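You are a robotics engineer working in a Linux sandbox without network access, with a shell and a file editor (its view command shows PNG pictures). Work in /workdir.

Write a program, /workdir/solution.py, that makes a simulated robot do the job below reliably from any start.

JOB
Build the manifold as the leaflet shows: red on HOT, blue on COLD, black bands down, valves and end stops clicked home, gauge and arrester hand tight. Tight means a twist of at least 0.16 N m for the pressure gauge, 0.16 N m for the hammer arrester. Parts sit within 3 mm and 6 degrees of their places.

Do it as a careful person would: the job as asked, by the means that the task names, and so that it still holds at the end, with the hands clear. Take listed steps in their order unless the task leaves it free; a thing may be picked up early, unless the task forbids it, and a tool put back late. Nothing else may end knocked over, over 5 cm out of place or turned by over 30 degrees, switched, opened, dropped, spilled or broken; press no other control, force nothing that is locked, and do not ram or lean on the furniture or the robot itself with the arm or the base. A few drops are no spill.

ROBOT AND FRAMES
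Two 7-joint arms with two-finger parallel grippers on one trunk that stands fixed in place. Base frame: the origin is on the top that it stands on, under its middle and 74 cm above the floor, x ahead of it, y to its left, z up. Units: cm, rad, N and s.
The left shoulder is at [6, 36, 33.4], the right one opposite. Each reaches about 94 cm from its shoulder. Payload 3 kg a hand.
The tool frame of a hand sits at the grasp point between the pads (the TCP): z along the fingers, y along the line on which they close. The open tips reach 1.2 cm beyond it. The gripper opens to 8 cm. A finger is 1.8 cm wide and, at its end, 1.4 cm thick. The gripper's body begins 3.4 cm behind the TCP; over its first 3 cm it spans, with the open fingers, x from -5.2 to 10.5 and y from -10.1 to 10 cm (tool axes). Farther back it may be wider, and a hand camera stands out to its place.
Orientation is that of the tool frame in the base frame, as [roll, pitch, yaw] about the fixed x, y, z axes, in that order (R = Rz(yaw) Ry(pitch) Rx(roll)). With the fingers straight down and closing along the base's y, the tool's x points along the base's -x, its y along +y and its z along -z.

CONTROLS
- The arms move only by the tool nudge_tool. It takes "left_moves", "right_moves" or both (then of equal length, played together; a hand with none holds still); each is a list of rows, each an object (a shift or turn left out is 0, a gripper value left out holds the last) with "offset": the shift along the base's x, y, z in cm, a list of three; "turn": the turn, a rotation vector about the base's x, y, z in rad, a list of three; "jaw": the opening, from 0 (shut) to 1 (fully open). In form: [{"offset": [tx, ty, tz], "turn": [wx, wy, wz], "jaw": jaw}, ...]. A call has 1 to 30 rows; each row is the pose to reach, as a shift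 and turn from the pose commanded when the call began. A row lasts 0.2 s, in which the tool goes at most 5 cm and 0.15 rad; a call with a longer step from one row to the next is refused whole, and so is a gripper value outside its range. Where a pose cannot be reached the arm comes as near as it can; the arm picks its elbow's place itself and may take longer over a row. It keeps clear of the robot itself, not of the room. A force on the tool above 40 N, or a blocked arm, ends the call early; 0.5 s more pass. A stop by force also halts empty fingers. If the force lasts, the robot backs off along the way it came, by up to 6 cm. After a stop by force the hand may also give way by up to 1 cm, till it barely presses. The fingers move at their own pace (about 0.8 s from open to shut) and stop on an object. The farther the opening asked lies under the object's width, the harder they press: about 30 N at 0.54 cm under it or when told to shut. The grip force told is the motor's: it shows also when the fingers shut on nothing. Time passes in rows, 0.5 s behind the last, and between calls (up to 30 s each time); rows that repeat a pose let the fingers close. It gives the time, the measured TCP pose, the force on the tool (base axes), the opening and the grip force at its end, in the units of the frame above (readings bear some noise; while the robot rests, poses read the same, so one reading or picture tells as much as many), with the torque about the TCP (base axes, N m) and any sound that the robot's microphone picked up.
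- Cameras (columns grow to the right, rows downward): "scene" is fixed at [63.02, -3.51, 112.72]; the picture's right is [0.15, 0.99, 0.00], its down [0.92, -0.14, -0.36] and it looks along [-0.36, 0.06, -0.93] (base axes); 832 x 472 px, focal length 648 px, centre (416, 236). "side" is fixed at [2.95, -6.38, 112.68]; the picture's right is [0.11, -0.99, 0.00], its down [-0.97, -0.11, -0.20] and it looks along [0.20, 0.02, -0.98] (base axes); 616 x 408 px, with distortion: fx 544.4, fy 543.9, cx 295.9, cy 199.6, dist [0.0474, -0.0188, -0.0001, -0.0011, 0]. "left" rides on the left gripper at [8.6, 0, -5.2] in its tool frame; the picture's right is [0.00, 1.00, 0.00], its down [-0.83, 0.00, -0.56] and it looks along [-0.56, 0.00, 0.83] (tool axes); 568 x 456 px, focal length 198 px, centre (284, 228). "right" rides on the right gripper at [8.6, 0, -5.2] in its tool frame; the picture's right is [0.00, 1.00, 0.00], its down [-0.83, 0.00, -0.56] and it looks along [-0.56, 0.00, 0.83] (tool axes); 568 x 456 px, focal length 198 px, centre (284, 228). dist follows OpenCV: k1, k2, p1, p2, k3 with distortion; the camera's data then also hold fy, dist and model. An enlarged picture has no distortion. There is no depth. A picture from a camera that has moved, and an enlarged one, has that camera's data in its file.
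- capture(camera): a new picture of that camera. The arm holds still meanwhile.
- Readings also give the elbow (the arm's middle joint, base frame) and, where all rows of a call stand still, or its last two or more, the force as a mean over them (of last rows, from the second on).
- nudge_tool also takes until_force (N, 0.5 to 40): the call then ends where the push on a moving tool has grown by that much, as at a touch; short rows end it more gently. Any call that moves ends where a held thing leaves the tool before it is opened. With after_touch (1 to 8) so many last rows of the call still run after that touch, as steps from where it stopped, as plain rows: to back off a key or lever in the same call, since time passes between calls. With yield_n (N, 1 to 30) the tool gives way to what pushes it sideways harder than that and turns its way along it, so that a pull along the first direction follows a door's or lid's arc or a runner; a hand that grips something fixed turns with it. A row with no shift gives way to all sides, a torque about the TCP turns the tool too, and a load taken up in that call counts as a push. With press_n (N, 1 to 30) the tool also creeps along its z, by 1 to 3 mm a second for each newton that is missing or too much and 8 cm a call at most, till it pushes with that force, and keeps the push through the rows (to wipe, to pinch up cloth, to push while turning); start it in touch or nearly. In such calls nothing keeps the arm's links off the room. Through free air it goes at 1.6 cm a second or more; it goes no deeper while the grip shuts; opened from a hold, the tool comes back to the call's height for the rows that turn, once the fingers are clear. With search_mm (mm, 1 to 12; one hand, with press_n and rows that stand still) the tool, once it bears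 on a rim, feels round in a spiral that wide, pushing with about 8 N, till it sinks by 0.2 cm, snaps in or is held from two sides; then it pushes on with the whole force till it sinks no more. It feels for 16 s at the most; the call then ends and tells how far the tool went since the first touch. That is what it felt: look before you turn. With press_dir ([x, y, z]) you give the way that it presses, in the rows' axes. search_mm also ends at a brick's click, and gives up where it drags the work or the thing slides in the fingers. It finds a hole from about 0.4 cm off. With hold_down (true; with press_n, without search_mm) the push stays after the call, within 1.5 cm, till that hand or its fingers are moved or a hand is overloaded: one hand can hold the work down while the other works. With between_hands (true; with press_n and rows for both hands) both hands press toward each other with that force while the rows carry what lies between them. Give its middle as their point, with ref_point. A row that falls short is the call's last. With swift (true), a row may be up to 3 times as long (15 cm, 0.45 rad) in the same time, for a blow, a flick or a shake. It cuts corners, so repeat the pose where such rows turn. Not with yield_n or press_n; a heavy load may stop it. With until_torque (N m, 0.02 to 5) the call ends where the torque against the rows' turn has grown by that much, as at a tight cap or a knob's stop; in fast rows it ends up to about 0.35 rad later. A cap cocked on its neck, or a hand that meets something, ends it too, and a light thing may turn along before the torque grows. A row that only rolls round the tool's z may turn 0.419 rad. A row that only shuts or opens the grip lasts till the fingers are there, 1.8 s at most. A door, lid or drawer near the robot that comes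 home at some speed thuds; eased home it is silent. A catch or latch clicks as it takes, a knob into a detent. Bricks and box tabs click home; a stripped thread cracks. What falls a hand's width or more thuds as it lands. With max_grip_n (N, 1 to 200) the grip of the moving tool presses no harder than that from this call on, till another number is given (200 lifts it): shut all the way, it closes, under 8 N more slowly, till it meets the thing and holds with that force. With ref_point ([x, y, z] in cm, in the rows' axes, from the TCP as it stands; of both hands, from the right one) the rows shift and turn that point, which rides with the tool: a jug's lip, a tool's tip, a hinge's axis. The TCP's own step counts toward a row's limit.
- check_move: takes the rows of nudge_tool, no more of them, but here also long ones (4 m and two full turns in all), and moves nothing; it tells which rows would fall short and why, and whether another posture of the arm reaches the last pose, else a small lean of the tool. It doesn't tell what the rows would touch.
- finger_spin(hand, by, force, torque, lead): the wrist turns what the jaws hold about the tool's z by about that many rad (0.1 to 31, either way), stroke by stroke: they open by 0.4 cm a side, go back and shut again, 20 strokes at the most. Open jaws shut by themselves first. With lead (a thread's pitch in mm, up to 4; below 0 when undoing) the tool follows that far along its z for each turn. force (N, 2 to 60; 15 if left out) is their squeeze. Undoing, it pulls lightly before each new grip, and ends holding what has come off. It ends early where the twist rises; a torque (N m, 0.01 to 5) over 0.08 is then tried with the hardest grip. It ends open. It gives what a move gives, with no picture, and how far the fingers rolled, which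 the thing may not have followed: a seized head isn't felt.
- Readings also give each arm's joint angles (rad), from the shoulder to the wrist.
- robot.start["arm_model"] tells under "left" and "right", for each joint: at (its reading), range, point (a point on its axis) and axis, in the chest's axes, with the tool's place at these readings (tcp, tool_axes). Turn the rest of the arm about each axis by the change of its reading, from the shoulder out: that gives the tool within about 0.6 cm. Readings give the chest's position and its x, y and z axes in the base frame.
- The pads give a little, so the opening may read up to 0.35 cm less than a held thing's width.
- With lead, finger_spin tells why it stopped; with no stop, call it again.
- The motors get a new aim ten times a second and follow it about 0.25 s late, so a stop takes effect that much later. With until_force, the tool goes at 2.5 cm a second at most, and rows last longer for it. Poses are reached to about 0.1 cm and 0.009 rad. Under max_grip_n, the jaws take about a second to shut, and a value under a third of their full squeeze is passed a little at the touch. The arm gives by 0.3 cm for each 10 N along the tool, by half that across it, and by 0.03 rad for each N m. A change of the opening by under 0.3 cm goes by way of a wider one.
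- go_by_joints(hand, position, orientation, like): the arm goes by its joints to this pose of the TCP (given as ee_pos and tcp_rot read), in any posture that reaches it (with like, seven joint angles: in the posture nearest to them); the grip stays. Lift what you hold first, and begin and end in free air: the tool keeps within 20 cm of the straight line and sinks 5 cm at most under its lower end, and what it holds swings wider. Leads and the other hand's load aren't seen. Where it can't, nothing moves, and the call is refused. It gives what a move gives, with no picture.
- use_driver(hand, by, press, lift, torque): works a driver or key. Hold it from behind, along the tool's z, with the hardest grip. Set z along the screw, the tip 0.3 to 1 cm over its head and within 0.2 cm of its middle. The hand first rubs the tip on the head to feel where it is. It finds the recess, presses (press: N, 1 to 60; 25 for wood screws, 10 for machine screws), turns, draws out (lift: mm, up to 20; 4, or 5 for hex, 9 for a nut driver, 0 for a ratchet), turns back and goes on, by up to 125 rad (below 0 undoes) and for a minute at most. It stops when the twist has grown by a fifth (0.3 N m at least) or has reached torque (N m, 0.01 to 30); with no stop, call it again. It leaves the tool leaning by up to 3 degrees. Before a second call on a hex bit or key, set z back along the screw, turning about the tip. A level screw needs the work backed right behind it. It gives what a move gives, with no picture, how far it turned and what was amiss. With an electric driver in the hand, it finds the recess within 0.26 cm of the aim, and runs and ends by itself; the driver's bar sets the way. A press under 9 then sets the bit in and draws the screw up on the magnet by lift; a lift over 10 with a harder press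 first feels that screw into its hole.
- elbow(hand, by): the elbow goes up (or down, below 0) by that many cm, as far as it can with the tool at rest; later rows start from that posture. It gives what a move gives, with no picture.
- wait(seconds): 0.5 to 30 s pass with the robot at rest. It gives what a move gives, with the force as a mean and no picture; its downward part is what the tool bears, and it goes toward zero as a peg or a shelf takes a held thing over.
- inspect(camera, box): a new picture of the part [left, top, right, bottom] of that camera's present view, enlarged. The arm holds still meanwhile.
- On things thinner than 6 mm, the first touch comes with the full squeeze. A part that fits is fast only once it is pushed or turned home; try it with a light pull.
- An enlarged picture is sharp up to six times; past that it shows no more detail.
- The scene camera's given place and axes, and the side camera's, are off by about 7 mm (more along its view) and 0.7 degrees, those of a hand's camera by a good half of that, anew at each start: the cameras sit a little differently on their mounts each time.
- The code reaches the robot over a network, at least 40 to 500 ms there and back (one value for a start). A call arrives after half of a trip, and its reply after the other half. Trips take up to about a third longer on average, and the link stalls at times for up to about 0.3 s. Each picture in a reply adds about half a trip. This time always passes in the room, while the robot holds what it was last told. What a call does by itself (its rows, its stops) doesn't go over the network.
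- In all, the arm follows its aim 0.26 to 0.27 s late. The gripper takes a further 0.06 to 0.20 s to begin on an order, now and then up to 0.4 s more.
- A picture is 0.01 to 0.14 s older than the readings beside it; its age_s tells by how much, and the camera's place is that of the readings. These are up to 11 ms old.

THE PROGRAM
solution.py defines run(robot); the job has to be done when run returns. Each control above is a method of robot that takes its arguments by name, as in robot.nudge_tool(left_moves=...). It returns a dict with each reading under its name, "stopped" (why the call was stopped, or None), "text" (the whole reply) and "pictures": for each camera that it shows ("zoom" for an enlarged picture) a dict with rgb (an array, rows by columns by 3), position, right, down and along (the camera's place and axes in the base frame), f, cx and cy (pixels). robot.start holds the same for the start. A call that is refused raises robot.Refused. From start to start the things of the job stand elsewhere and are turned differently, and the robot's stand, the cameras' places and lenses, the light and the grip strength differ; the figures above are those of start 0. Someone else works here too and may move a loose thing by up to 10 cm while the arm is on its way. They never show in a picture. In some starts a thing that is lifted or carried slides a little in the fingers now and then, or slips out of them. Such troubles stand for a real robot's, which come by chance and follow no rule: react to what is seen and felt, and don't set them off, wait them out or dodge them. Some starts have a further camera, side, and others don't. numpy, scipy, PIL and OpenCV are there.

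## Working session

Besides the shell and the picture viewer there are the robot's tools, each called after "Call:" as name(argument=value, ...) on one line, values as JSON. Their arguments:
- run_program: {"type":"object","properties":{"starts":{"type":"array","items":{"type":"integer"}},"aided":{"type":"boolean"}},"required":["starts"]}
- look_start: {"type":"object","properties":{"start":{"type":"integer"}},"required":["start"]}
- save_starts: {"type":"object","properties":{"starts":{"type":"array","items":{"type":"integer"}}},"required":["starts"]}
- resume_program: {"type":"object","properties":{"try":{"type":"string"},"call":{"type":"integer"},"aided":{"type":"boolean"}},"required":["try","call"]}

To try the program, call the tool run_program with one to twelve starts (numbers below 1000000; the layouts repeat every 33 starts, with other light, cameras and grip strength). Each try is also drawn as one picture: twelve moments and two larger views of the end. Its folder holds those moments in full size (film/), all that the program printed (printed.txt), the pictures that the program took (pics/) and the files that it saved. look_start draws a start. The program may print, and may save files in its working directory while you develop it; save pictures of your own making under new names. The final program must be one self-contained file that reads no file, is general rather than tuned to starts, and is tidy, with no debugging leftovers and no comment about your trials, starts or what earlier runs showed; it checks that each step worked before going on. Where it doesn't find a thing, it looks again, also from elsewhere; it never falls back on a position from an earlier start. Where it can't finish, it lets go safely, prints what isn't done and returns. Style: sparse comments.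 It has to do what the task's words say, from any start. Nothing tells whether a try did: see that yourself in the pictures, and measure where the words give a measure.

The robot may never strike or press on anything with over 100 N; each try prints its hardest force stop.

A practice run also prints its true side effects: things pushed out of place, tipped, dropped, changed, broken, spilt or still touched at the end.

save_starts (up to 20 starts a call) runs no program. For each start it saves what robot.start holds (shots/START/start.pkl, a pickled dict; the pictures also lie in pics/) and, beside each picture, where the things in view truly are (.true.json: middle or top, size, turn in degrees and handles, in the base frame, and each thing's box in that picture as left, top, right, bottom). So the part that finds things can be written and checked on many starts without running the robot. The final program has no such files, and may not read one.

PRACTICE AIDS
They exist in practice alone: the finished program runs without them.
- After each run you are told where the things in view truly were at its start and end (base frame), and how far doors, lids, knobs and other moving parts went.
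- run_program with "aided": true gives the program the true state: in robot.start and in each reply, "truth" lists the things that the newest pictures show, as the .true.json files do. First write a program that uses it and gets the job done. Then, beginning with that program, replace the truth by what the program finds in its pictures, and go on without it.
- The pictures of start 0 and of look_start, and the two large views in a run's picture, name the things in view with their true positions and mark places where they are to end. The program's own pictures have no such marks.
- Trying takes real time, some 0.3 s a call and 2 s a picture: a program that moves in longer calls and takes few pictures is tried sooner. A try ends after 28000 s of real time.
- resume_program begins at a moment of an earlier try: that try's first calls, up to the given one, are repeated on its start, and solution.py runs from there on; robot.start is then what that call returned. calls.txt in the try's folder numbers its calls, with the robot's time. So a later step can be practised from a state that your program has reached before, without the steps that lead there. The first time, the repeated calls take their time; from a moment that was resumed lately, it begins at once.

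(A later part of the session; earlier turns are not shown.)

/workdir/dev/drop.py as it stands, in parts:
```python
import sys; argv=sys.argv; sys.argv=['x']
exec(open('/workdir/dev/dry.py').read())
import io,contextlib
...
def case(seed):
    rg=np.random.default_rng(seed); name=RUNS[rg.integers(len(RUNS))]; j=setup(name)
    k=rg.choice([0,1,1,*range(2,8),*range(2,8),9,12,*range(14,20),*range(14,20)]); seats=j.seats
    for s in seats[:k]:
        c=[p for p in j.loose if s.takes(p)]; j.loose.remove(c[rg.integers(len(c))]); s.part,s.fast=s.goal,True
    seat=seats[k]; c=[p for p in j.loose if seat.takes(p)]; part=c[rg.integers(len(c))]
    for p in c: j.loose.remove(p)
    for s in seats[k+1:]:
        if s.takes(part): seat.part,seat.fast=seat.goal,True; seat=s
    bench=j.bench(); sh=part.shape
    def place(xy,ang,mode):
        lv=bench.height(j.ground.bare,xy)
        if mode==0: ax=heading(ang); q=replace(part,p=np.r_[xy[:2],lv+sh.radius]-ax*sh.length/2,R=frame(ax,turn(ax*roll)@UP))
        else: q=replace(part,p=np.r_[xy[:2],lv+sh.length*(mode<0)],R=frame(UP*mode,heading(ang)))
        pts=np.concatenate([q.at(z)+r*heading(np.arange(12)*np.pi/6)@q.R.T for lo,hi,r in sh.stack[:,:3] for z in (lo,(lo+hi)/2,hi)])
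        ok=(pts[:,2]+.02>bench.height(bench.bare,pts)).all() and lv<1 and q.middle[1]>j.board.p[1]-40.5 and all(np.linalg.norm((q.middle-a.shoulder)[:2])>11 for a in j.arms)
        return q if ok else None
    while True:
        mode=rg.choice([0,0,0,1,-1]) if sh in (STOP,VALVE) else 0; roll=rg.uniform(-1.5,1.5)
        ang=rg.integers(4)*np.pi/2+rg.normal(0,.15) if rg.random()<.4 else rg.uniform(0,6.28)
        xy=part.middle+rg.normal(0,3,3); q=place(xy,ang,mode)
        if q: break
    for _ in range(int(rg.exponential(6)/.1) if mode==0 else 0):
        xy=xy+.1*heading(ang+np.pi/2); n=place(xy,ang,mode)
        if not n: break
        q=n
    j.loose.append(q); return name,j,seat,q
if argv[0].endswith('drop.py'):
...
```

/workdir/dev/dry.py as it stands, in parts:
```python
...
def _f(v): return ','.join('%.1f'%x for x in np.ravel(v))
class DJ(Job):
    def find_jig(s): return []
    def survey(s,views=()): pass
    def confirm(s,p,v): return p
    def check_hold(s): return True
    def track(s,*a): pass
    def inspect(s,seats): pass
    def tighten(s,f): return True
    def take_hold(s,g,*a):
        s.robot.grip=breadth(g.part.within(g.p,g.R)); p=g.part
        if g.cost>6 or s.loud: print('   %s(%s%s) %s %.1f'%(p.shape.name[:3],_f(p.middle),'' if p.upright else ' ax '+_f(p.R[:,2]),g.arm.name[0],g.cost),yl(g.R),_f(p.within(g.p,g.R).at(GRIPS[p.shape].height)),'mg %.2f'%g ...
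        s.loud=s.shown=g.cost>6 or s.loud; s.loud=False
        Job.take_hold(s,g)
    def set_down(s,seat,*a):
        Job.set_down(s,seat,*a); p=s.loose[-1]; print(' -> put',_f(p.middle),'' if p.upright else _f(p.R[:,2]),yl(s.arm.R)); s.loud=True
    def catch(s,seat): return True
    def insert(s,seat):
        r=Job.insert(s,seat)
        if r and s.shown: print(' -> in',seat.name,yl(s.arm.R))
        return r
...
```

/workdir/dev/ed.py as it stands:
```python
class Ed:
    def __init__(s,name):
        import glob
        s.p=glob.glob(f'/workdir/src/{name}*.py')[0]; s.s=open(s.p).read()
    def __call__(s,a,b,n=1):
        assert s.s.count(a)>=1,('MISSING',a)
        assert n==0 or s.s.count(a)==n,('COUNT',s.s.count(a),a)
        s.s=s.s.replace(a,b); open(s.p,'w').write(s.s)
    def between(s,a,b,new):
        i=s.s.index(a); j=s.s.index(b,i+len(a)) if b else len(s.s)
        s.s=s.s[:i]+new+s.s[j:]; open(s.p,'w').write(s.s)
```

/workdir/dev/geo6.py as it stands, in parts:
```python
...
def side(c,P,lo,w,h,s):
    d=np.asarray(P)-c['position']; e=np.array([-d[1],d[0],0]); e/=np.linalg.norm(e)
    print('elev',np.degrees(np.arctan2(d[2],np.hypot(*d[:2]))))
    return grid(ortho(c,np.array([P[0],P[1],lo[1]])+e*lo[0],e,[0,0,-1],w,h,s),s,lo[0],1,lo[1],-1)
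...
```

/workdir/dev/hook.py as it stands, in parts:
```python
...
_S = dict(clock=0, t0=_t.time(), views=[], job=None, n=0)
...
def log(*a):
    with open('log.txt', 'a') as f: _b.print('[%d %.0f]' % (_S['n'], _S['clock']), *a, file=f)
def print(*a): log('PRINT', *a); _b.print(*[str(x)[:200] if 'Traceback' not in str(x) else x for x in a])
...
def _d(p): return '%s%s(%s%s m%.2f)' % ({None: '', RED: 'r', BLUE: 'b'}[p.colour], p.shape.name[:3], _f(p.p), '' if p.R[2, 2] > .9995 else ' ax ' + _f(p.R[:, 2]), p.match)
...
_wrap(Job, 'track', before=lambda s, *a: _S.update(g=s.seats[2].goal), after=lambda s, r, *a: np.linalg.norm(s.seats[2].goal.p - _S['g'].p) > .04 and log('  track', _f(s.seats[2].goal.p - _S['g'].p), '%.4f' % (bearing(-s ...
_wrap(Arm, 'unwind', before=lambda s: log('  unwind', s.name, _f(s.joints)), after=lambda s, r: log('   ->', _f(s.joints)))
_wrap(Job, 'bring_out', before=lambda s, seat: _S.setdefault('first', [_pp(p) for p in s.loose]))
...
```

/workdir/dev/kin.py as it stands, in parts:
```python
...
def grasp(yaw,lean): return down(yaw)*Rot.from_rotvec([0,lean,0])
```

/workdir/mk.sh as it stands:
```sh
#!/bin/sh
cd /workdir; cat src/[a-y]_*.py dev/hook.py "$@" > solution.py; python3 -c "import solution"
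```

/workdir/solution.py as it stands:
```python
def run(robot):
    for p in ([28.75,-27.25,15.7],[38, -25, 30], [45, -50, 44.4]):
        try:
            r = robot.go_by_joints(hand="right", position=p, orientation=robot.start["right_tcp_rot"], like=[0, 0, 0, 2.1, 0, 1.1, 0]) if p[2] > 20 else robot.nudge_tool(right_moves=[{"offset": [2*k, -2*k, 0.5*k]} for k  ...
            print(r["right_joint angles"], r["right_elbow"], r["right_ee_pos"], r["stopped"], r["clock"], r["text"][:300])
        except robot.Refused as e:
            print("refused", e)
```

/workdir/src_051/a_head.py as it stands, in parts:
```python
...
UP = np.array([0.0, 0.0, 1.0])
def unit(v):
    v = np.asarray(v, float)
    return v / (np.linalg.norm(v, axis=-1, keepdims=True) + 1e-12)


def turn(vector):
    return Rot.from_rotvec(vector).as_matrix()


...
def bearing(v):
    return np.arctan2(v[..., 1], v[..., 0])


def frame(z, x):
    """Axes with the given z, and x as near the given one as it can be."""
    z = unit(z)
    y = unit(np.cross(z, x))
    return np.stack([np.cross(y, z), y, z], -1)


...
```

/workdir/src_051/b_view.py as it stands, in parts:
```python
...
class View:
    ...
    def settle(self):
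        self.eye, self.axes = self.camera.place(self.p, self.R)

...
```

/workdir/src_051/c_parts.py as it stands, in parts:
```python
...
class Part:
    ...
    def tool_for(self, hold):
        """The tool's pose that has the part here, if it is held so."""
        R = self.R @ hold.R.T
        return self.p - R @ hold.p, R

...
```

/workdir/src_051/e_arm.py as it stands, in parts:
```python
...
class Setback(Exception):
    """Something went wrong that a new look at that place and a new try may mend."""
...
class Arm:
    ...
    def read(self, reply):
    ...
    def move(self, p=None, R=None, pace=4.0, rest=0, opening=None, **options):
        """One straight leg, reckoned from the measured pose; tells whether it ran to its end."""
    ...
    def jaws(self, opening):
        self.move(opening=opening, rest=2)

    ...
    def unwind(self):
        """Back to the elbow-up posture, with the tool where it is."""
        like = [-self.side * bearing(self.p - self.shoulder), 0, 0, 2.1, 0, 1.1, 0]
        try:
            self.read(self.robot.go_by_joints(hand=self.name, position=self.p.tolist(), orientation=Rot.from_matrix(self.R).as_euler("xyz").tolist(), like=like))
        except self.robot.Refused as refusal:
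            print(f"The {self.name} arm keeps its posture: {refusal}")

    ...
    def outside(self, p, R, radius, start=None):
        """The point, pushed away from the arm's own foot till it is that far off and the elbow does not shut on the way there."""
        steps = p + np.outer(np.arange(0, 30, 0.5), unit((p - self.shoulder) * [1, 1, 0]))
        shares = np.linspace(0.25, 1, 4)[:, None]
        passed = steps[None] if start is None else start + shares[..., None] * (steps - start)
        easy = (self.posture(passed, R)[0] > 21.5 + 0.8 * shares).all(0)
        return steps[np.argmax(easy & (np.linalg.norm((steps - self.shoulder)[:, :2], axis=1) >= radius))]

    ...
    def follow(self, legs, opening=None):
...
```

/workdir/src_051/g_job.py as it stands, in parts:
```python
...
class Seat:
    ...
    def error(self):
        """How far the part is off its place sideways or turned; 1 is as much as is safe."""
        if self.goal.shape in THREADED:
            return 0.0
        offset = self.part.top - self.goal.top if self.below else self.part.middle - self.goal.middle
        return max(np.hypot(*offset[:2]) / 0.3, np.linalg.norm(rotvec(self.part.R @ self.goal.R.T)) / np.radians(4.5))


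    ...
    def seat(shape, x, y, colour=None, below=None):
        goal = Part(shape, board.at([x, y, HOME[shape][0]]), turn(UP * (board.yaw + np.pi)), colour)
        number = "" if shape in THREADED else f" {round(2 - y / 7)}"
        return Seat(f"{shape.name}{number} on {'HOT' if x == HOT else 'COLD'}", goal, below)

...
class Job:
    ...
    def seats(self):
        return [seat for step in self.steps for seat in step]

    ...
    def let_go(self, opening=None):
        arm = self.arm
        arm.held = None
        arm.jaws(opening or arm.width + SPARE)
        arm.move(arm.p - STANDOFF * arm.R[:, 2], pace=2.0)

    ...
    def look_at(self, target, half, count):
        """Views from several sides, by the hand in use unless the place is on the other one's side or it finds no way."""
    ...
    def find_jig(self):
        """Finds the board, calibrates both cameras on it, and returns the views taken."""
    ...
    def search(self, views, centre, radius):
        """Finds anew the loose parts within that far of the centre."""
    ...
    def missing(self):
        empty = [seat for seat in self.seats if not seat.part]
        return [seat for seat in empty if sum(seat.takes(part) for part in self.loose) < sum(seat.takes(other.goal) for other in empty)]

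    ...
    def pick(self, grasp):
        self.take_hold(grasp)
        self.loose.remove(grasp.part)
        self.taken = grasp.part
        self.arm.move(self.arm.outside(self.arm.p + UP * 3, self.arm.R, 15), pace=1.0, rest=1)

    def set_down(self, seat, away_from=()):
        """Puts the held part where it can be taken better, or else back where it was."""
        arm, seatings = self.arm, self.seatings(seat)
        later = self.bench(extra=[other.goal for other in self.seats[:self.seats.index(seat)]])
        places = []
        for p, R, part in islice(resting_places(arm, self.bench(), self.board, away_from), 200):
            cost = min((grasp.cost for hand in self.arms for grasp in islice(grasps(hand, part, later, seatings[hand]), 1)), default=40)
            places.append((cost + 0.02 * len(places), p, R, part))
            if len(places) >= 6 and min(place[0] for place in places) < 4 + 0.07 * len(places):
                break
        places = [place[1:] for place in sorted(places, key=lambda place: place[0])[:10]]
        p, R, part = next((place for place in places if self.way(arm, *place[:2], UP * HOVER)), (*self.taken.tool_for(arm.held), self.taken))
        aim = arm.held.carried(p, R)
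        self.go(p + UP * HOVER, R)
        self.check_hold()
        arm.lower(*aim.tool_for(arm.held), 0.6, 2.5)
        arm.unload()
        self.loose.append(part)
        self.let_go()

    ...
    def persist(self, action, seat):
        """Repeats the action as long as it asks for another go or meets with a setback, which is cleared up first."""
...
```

View /workdir/v/a.png

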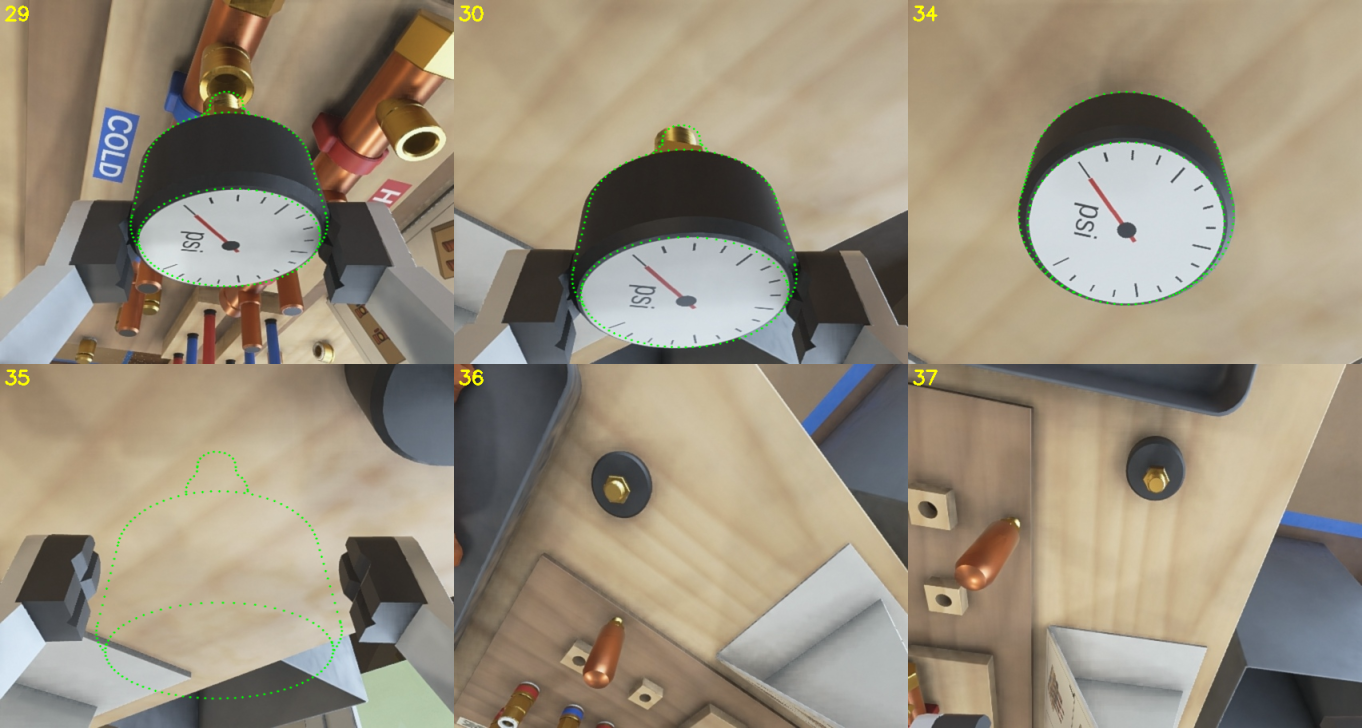

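```bash
cd /workdir
python3 - <<'E'
exec(open('/workdir/dev/ed.py').read())
e=Ed('f_')
e("    stands = (np.abs(standing) < 1.0) & ((p - part.p) @ axis > depth + 0.2)","    stands = (-1.0 < standing) & (standing < 1.3) & ((p - part.p) @ axis > depth + 0.2)")
e("        leans = leans[np.abs(leans) < 1.1]","        leans = leans[(-1.1 < leans) & (leans < 1.4)]")
e("np.array_split(order, len(order) // 50 + 1):","np.array_split(order, max(len(order) // 50, 25)):")
e=Ed('e_')
e('''    def unwind(self):
        """Back to the elbow-up posture, with the tool where it is."""
        like = [-self.side * bearing(self.p - self.shoulder), 0, 0, 2.1, 0, 1.1, 0]
        try:
            self.read(self.robot.go_by_joints(hand=self.name, position=self.p.tolist(), orientation=Rot.from_matrix(self.R).as_euler("xyz").tolist(), like=like))
''','''    def unwind(self, p):
        """Back to the elbow-up posture, with the tool at this point."""
        like = [-self.side * bearing(p - self.shoulder), 0, 0, 2.1, 0, 1.1, 0]
        try:
            self.read(self.robot.go_by_joints(hand=self.name, position=p.tolist(), orientation=Rot.from_matrix(self.R).as_euler("xyz").tolist(), like=like))
''')
e('''    def follow(self, legs, opening=None):
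        for p, R in legs:''','''    def follow(self, legs, opening=None):
        start = self.p
        for p, R in legs:''')
e('''> 0.08:
            raise Setback(f"the {self.name} arm fell short")''','''> 0.08:
            if self.contortion > 1.0 and np.linalg.norm(self.p - start) < 0.5:
                self.unwind(self.outside(np.r_[start[:2], max(start[2], 32)], self.R, 32))
            raise Setback(f"the {self.name} arm fell short")''')
e=Ed('g_')
e("            arm.unwind()\n","            arm.unwind(arm.p)\n")
e('''        if not seat.part:
            place = np.r_[place[:2], 2]
            self.search(self.look_at(place, 15, 3), place, 14)
            if self.missing():
                self.survey()
''','''        if not seat.part:
            self.search_near(place)

    def search_near(self, place):
        place = np.r_[place[:2], 2]
        self.search(self.look_at(place, 15, 3), place, 14)
        if self.missing():
            self.survey()
''')
e("        if part in self.loose:\n            flipped","        if part in self.loose and len(views) == 1:\n            flipped")
e('''        self.loose.append(part)
        self.let_go()
''','''        self.loose.append(part)
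        self.let_go()
        if not part.standing:
            self.search_near(part.middle)
''')
e("for _ in range(14):","for _ in range(18):")
E
sed -i "s/_wrap(Arm, 'unwind', before=lambda s: log('  unwind', s.name, _f(s.joints)), after=lambda s, r: /_wrap(Arm, 'unwind', before=lambda s, p: log('  unwind', s.name, _f(s.joints)), after=lambda s, r, p: /" dev/hook.py
python3 - <<'E'
import re
s=open('/workdir/dev/dry.py').read()
s=s.replace("    def confirm(s,p,v): return p\n","    def confirm(s,p,v): return p\n    def search_near(s,pl): s.loose[-1]=settle(s.loose[-1])\n")
s=s.replace("class DJ(Job):","""def settle(q):
    if q.shape is not VALVE or q.standing: return q
    ax=unit(q.R[:,2]*[1,1,0]-UP*.12); side=np.cross(UP,ax); side*=np.sign(side@q.R[:,0]+1e-6)
    return replace(q,p=q.middle+UP*.08-ax*3,R=frame(ax,unit(side)+UP*.1))
class DJ(Job):""")
open('/workdir/dev/dry.py','w').write(s)
s=open('/workdir/dev/drop.py').read()
s=s.replace("j.loose.append(q); return","j.loose.append(settle(q)); return")
s=s.replace("; seats=j.seats","; seats=j.seats\n    if os.environ.get('K'): k=rg.choice(eval(os.environ['K']))")
open('/workdir/dev/drop.py','w').write(s)
E
grep -n "def frame" -A5 src/a_head.py
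(K="range(2,8)" timeout 540 python3 dev/drop.py 100 125 > v/d1.txt 2>&1 &  K="range(2,8)" timeout 540 python3 dev/drop.py 125 150 > v/d2.txt 2>&1; wait); cat v/d1.txt v/d2.txt
```

```text
42:def frame(z, x):
43-    """Axes with the given z, and x as near the given one as it can be."""
44-    z = unit(z)
45-    y = unit(np.cross(z, x))
46-    return np.stack([np.cross(y, z), y, z], -1)
47-
100 47 val -14.3,37.5,3.9 ax 0.0,0.0,1.0 ok puts 0 1s
101 341 val 4.7,38.0,2.3 ax 0.7,-0.7,0.0 ok puts 2 6s
102 352 val -2.9,29.6,2.3 ax 0.8,-0.6,0.0 ok puts 2 7s
103 87 val -3.1,24.7,3.9 ax 0.0,0.0,1.0 ok puts 0 1s
104 45 val -1.9,39.7,2.3 ax 0.9,0.3,0.0 ok puts 1 3s
105 340 val 4.3,31.2,2.3 ax -1.0,-0.1,0.0 ok puts 2 7s
106 87 val 2.7,37.1,2.3 ax 0.6,0.8,0.0 ok puts 1 3s
107 335 val -9.8,24.7,3.9 ax 0.0,0.0,1.0 ok puts 0 1s
108 331 val -6.3,45.1,2.3 ax 1.0,-0.0,0.0 ok puts 2 5s
109 87 val -1.7,26.4,3.9 ax 0.0,0.0,1.0 ok puts 0 1s
110 33 val -4.9,39.1,3.9 ax 0.0,0.0,1.0 ok puts 0 1s
111 352 val -9.5,23.5,3.9 ax 0.0,0.0,1.0 ok puts 0 1s
112 338 val 1.1,33.7,2.3 ax 0.5,-0.9,0.0 ok puts 2 9s
113 340 val 0.5,31.6,3.9 ax 0.0,0.0,1.0 ok puts 0 1s
114 337 val -9.0,33.5,3.9 ax 0.0,0.0,1.0 ok puts 0 1s
115 36 val -11.3,38.5,2.3 ax 1.0,0.0,0.0 ok puts 2 8s
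116 339 val -11.2,31.1,3.9 ax -0.0,-0.0,-1.0 ok puts 2 11s
117 337 val 0.9,41.5,3.9 ax 0.0,0.0,1.0 ok puts 0 1s
118 345 val -0.1,36.0,3.9 ax -0.0,-0.0,-1.0 ok puts 2 11s
119 347 val -9.2,36.5,2.3 ax 1.0,0.1,0.0 ok puts 1 3s
120 341 val -6.7,37.2,2.3 ax -0.9,-0.4,0.0 ok puts 3 12s
121 340 val -5.6,39.7,3.9 ax -0.0,-0.0,-1.0 ok puts 2 16s
122 51 val -9.1,39.5,2.3 ax -1.0,-0.0,0.0 ok puts 2 6s
123 331 val -4.4,30.3,2.3 ax 0.9,-0.5,0.0 ok puts 2 7s
124 61 val 2.2,32.0,3.9 ax 0.0,0.0,1.0 ok puts 0 1s
125 352 val 2.2,35.9,2.3 ax 0.1,1.0,0.0 ok puts 2 8s
126 340 val -6.8,43.7,3.9 ax 0.0,0.0,1.0 ok puts 0 1s
127 89 val -1.5,33.7,3.9 ax -0.0,-0.0,-1.0 ok puts 2 9s
128 45 val 4.5,37.3,2.3 ax 0.9,-0.5,0.0 ok puts 2 9s
129 87 val -0.0,38.6,3.9 ax -0.0,-0.0,-1.0 ok puts 3 33s
130 45 val -0.6,40.9,2.3 ax -1.0,0.3,0.0 ok puts 2 9s
131 352 val -4.5,40.2,2.3 ax -0.0,-1.0,0.0 ok puts 3 11s
132 51 val -4.7,38.9,3.9 ax 0.0,0.0,1.0 ok puts 0 1s
133 87 val -8.9,37.1,2.3 ax -0.9,0.4,0.0 ok puts 2 8s
134 52 val -9.7,44.0,3.9 ax 0.0,0.0,1.0 ok puts 0 1s
135 352 val 3.7,38.8,3.9 ax -0.0,-0.0,-1.0 ok puts 3 13s
136 53 val 3.3,36.7,2.3 ax 0.9,-0.3,0.0 ok puts 1 3s
137 89 val -10.4,34.3,2.3 ax -1.0,0.2,0.0 ok puts 2 9s
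138 36 val 0.2,29.5,3.9 ax -0.0,-0.0,-1.0 ok puts 3 13s
139 352 val -5.9,34.5,2.3 ax 0.9,-0.3,0.0 ok puts 1 3s
140 36 val -12.8,30.4,2.3 ax -1.0,0.2,0.0 ok puts 2 8s
141 345 val -5.6,24.6,2.3 ax -0.7,0.7,0.0 ok puts 2 7s
142 331 val 0.6,37.4,3.9 ax 0.0,0.0,1.0 ok puts 0 1s
143 46 val -3.6,30.3,3.9 ax 0.0,0.0,1.0 ok puts 0 1s
144 341 val -5.6,47.3,2.3 ax 1.0,-0.1,0.0 ok puts 4 14s
145 87 val 4.3,24.7,2.3 ax -0.4,-0.9,0.0 ok puts 3 15s
146 61 val -6.3,23.5,2.3 ax 0.5,0.8,0.0 ok puts 3 16s
147 334 val 1.5,25.3,3.9 ax 0.0,0.0,1.0 ok puts 0 1s
148 335 val -3.9,29.0,3.9 ax -0.0,-0.0,-1.0 ok puts 2 18s
149 341 val -5.7,36.1,3.9 ax 0.0,0.0,1.0 ok puts 0 1s
```

```bash
cd /workdir; V=1 K="range(2,8)" timeout 540 python3 dev/drop.py 101,102,108,112,115,123,125,128,144,145,146 2>&1 | cut -c1-200
```

```text
101 341 val 4.7,38.0,2.3 ax 0.7,-0.7,0.0 ok puts 2 6s
   val(37.2,36.5,2.4 ax 0.7,-0.7,-0.1) l 19.0 (-0.82, 0.55) -4.0,-0.0,-1.8 mg 9.00 -> put 34.4,34.0,2.4 1.0,-0.3,-0.1 (-0.26, 0.13)
   val(34.4,34.0,2.4 ax 1.0,-0.3,-0.1) l 13.7 (2.88, -0.35) 0.2,-0.0,0.3 mg 9.00 -> put 26.4,36.0,3.9  (0.0, 1.34)
   val(26.4,36.0,3.9) l 3.3 (0.44, 0.6) -0.1,0.0,0.2 mg 5.15 -> in valve 3 on COLD (-1.23, 0.6)

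102 352 val -2.9,29.6,2.3 ax 0.8,-0.6,0.0 ok puts 2 7s
   val(29.6,28.1,2.4 ax 0.8,-0.6,-0.1) l 20.2 (-0.69, 0.4) -4.2,-0.0,-1.2 mg 5.35 -> put 36.5,32.0,2.4 1.0,0.0,-0.1 (0.0, 0.08)
   val(36.5,32.0,2.4 ax 1.0,0.0,-0.1) l 13.9 (-3.14, -0.35) 0.3,-0.0,0.3 mg 9.00 -> put 18.5,-16.0,3.9  (-1.05, 1.26)
   val(18.5,-16.0,3.9) l 3.7 (2.62, 0.0) 0.0,0.0,0.0 mg 3.51 -> in valve 3 on COLD (-0.95, -0.0)

108 331 val -6.3,45.1,2.3 ax 1.0,-0.0,0.0 ok puts 2 5s
   val(26.2,43.6,2.4 ax 1.0,-0.0,-0.1) l 30.4 (-1.46, 0.9) -0.4,2.4,0.2 mg 0.53 -> put 54.6,34.0,1.5 0.3,1.0,-0.1 (-0.26, 0.0)
   val(54.6,34.0,1.5 ax 0.3,1.0,-0.1) l 18.3 (-2.03, -0.35) 0.5,-0.6,0.3 mg 9.00 -> put 26.6,36.0,3.9  (0.0, 1.34)
   val(26.6,36.0,3.9) l 3.3 (0.44, 0.6) -0.1,0.0,0.2 mg 5.32 -> in valve 3 on COLD (-1.21, 0.6)

112 338 val 1.1,33.7,2.3 ax 0.5,-0.9,0.0 ok puts 2 9s
   val(38.6,32.3,2.4 ax 0.5,-0.9,-0.1) l 19.0 (-1.09, 0.55) -4.0,0.0,-1.8 mg 9.00 -> put 35.5,34.0,2.4 1.0,-0.3,-0.1 (-0.26, 0.13)
   val(35.5,34.0,2.4 ax 1.0,-0.3,-0.1) l 11.3 (-0.26, 0.9) -0.3,0.0,0.2 mg 9.00 -> put 35.5,30.0,3.9  (-1.57, -0.76)
   val(35.5,30.0,3.9) l 1.7 (-0.44, 0.15) -0.0,0.0,0.1 mg 9.00 -> in valve 3 on COLD (2.61, 0.15)

115 36 val -11.3,38.5,2.3 ax 1.0,0.0,0.0 ok puts 2 8s
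   val(26.2,37.0,2.4 ax 1.0,0.0,-0.1) l 33.0 (1.42, 0.75) -1.1,-2.4,0.9 mg 1.17 -> put 63.5,36.0,1.5 -1.0,0.3,-0.1 (-1.83, 0.0)
   val(63.5,36.0,1.5 ax -1.0,0.3,-0.1) l 13.4 (-0.26, -0.35) 0.3,-0.0,0.4 mg 9.00 -> put 15.5,-8.0,3.0  (-1.05, 1.26)
   val(15.5,-8.0,3.0) r 1.8 (0.79, 0.3) -0.0,-0.0,0.2 mg 9.00 -> in valve 3 on HOT (-2.78, 0.3)

123 331 val -4.4,30.3,2.3 ax 0.9,-0.5,0.0 ok puts 2 6s
   val(28.1,28.8,2.4 ax 0.9,-0.5,-0.1) l 20.7 (-0.48, 0.45) -4.2,-0.0,-1.1 mg 4.30 -> put 30.6,32.0,2.4 1.0,-0.3,-0.1 (-0.26, 0.33)
   val(30.6,32.0,2.4 ax 1.0,-0.3,-0.1) l 15.6 (-0.06, 0.85) -0.4,0.0,0.5 mg 14.32 -> put 32.6,30.0,3.9  (-1.83, -0.79)
   val(32.6,30.0,3.9) l 2.2 (-0.09, 0.3) -0.0,0.0,0.2 mg 9.37 -> in valve 3 on COLD (-3.09, 0.3)

125 352 val 2.2,35.9,2.3 ax 0.1,1.0,0.0 ok puts 2 7s
   val(34.7,34.4,2.4 ax 0.1,1.0,-0.1) l 20.3 (1.49, 0.7) -0.6,0.0,0.1 mg 9.00 -> put 44.5,32.0,2.4 1.0,0.0,-0.1 (0.0, 0.58)
   val(44.5,32.0,2.4 ax 1.0,0.0,-0.1) l 12.7 (-3.14, -0.5) 0.2,-0.0,0.4 mg 9.00 -> put 20.5,-18.0,3.9  (-1.05, 1.11)
   val(20.5,-18.0,3.9) r 2.2 (1.48, 0.6) -0.1,-0.0,0.2 mg 7.94 -> in valve 3 on HOT (0.86, 0.6)

128 45 val 4.5,37.3,2.3 ax 0.9,-0.5,0.0 ok puts 2 9s
   val(42.0,30.8,2.4 ax 0.9,-0.5,-0.1) l 19.0 (-0.5, 0.55) -4.0,-0.0,-1.8 mg 9.00 -> put 35.5,27.0,2.4 0.7,0.7,-0.1 (0.79, 0.13)
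   val(35.5,27.0,2.4 ax 0.7,0.7,-0.1) l 12.2 (-2.36, -0.35) 0.3,0.0,0.3 mg 9.00 -> put 33.5,29.0,3.9  (0.0, 1.34)
   val(33.5,29.0,3.9) l 2.4 (0.0, 0.3) -0.0,0.0,0.2 mg 9.00 -> in valve 3 on COLD (-1.67, 0.3)

144 341 val -5.6,47.3,2.3 ax 1.0,-0.1,0.0 ok puts 4 13s
   val(31.5,32.0,3.9) l 2.4 (-0.79, 0.45) -0.1,-0.0,0.2 mg 10.30 -> put 54.4,38.0,3.0  (-0.79, 0.45)
   val(24.0,32.0,3.9) l 3.6 (-0.7, 0.75) -0.2,-0.0,0.2 mg 4.44 -> put 34.4,26.0,3.9  (0.0, 0.75)
   val(26.8,45.8,2.4 ax 1.0,-0.1,-0.1) l 33.6 (-1.56, 1.05) -1.3,2.4,0.7 mg 0.63 -> put 10.5,2.0,1.5 0.7,-0.7,-0.1 (-2.36, 0.0)
   val(10.5,2.0,1.5 ax 0.7,-0.7,-0.1) r 17.0 (2.36, -0.35) 0.5,-0.6,0.4 mg 9.00 -> put 60.5,-30.0,3.0  (-1.05, 1.26)
   val(60.5,-30.0,3.0) r 0.1 (2.09, 0.0) -0.0,0.0,0.0 mg 9.00 -> in valve 3 on HOT (1.47, -0.0)

145 87 val 4.3,24.7,2.3 ax -0.4,-0.9,0.0 ok puts 3 13s
   val(41.8,18.2,2.4 ax -0.4,-0.9,-0.1) l 21.1 (-2.0, 0.15) -3.9,0.0,-0.1 mg 9.00 -> put 15.5,1.0,1.5 0.9,-0.5,-0.1 (-0.52, 0.03)
   val(15.5,1.0,1.5 ax 0.9,-0.5,-0.1) l 19.2 (-0.52, 0.55) -4.0,-0.0,-1.8 mg 9.00 -> put 15.5,1.0,1.5 0.7,-0.7,-0.1 (-0.79, 0.13)
   val(15.5,1.0,1.5 ax 0.7,-0.7,-0.1) l 15.2 (2.36, -0.35) 0.2,-0.6,0.3 mg 9.00 -> put 15.5,5.0,3.0  (-1.31, 1.34)
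   val(15.5,5.0,3.0) r 1.8 (2.44, -0.15) 0.0,-0.0,0.1 mg 9.00 -> in valve 3 on HOT (2.08, -0.15)

146 61 val -6.3,23.5,2.3 ax 0.5,0.8,0.0 ok puts 3 16s
   val(36.5,32.0,3.9) l 1.4 (-0.44, 0.15) -0.0,-0.0,0.1 mg 9.00 -> put 61.4,38.0,3.0  (0.79, 0.14)
   val(29.0,25.0,3.9) l 2.5 (-1.05, 0.45) -0.1,-0.0,0.2 mg 9.64 -> put 39.4,38.0,3.9  (-0.79, 0.45)
   val(31.1,22.0,2.4 ax 0.5,0.8,-0.1) l 17.1 (-2.14, -0.35) 0.5,0.6,0.7 mg 9.00 -> put 15.5,-8.0,3.0  (-1.05, 1.26)
   val(15.5,-8.0,3.0) r 1.5 (1.75, 0.15) -0.0,-0.0,0.1 mg 9.00 -> in valve 3 on HOT (1.12, 0.15)
```

```bash
cd /workdir; python3 - <<'E'
exec(open('/workdir/dev/ed.py').read())
e=Ed('g_')
e("        self.taken = grasp.part\n","        self.taken = grasp\n")
e('''        p, R, part = next((place for place in places if self.way(arm, *place[:2], UP * HOVER)), (*self.taken.tool_for(arm.held), self.taken))
''','''        old_place = *self.taken.part.tool_for(arm.held), self.taken.part
        p, R, part = next((place for place in places if self.way(arm, *place[:2], UP * HOVER)), old_place)
        self.tried.append(replace(self.taken, scope=3.0))
''')
e("key=lambda place: place[0])[:10]]","key=lambda place: place[0])[:25]]")
E
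cat > dev/x_drop.py <<'E'

_pick = Job.pick
def _dpick(self, grasp):
    _pick(self, grasp)
    rg, shape, arm = _S['rg'], grasp.part.shape, self.arm
    done = (shape.name, sum(seat.fast and seat.goal.shape is shape for seat in self.seats))
    if done not in _S['want'] or not grasp.part.upright or grasp.part.p[1] < self.board.p[1] - 33.5:
        return
    _S['want'].remove(done)
    lean = np.arcsin(arm.R[2, 0])
    R = arm.R @ turn([0, 0.45 if lean < 0.5 else -0.45, 0])
    arm.move(arm.outside(arm.p + UP * rg.uniform(0.5, 3), R, 15), rest=1)
    arm.move(R=R, rest=1)
    lost, arm.held = arm.load, None
    arm.jaws(arm.width + 2.5)
    log('TOPPLE', _d(lost))
    raise Setback(f"test topple of the {shape.name}", lost.middle)
Job.pick = _dpick
def _dbuild(self):
    self.survey(self.find_jig())
    rg = _S['rg'] = np.random.default_rng(int(abs(self.arms[0].camera.error.sum()) * 1e6))
    _S['want'] = [('valve', 1), ('valve', 2), ('riser', 2), ('end stop', 0), ('arrester', 0), ('gauge', 0)]
    threaded = [[self.seats[0]], [self.seats[1]], [], []][rg.integers(4)]
    for step in (self.steps[1], threaded, self.steps[3]):
        for seat in step:
            try:
                self.persist(self.fit, seat)
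            except Stuck as e:
                print('STUCK', e)
                if seat.goal.shape is VALVE: return
Job.build = _dbuild
E
./mk.sh dev/x_drop.py
```

```text
(no output)
```

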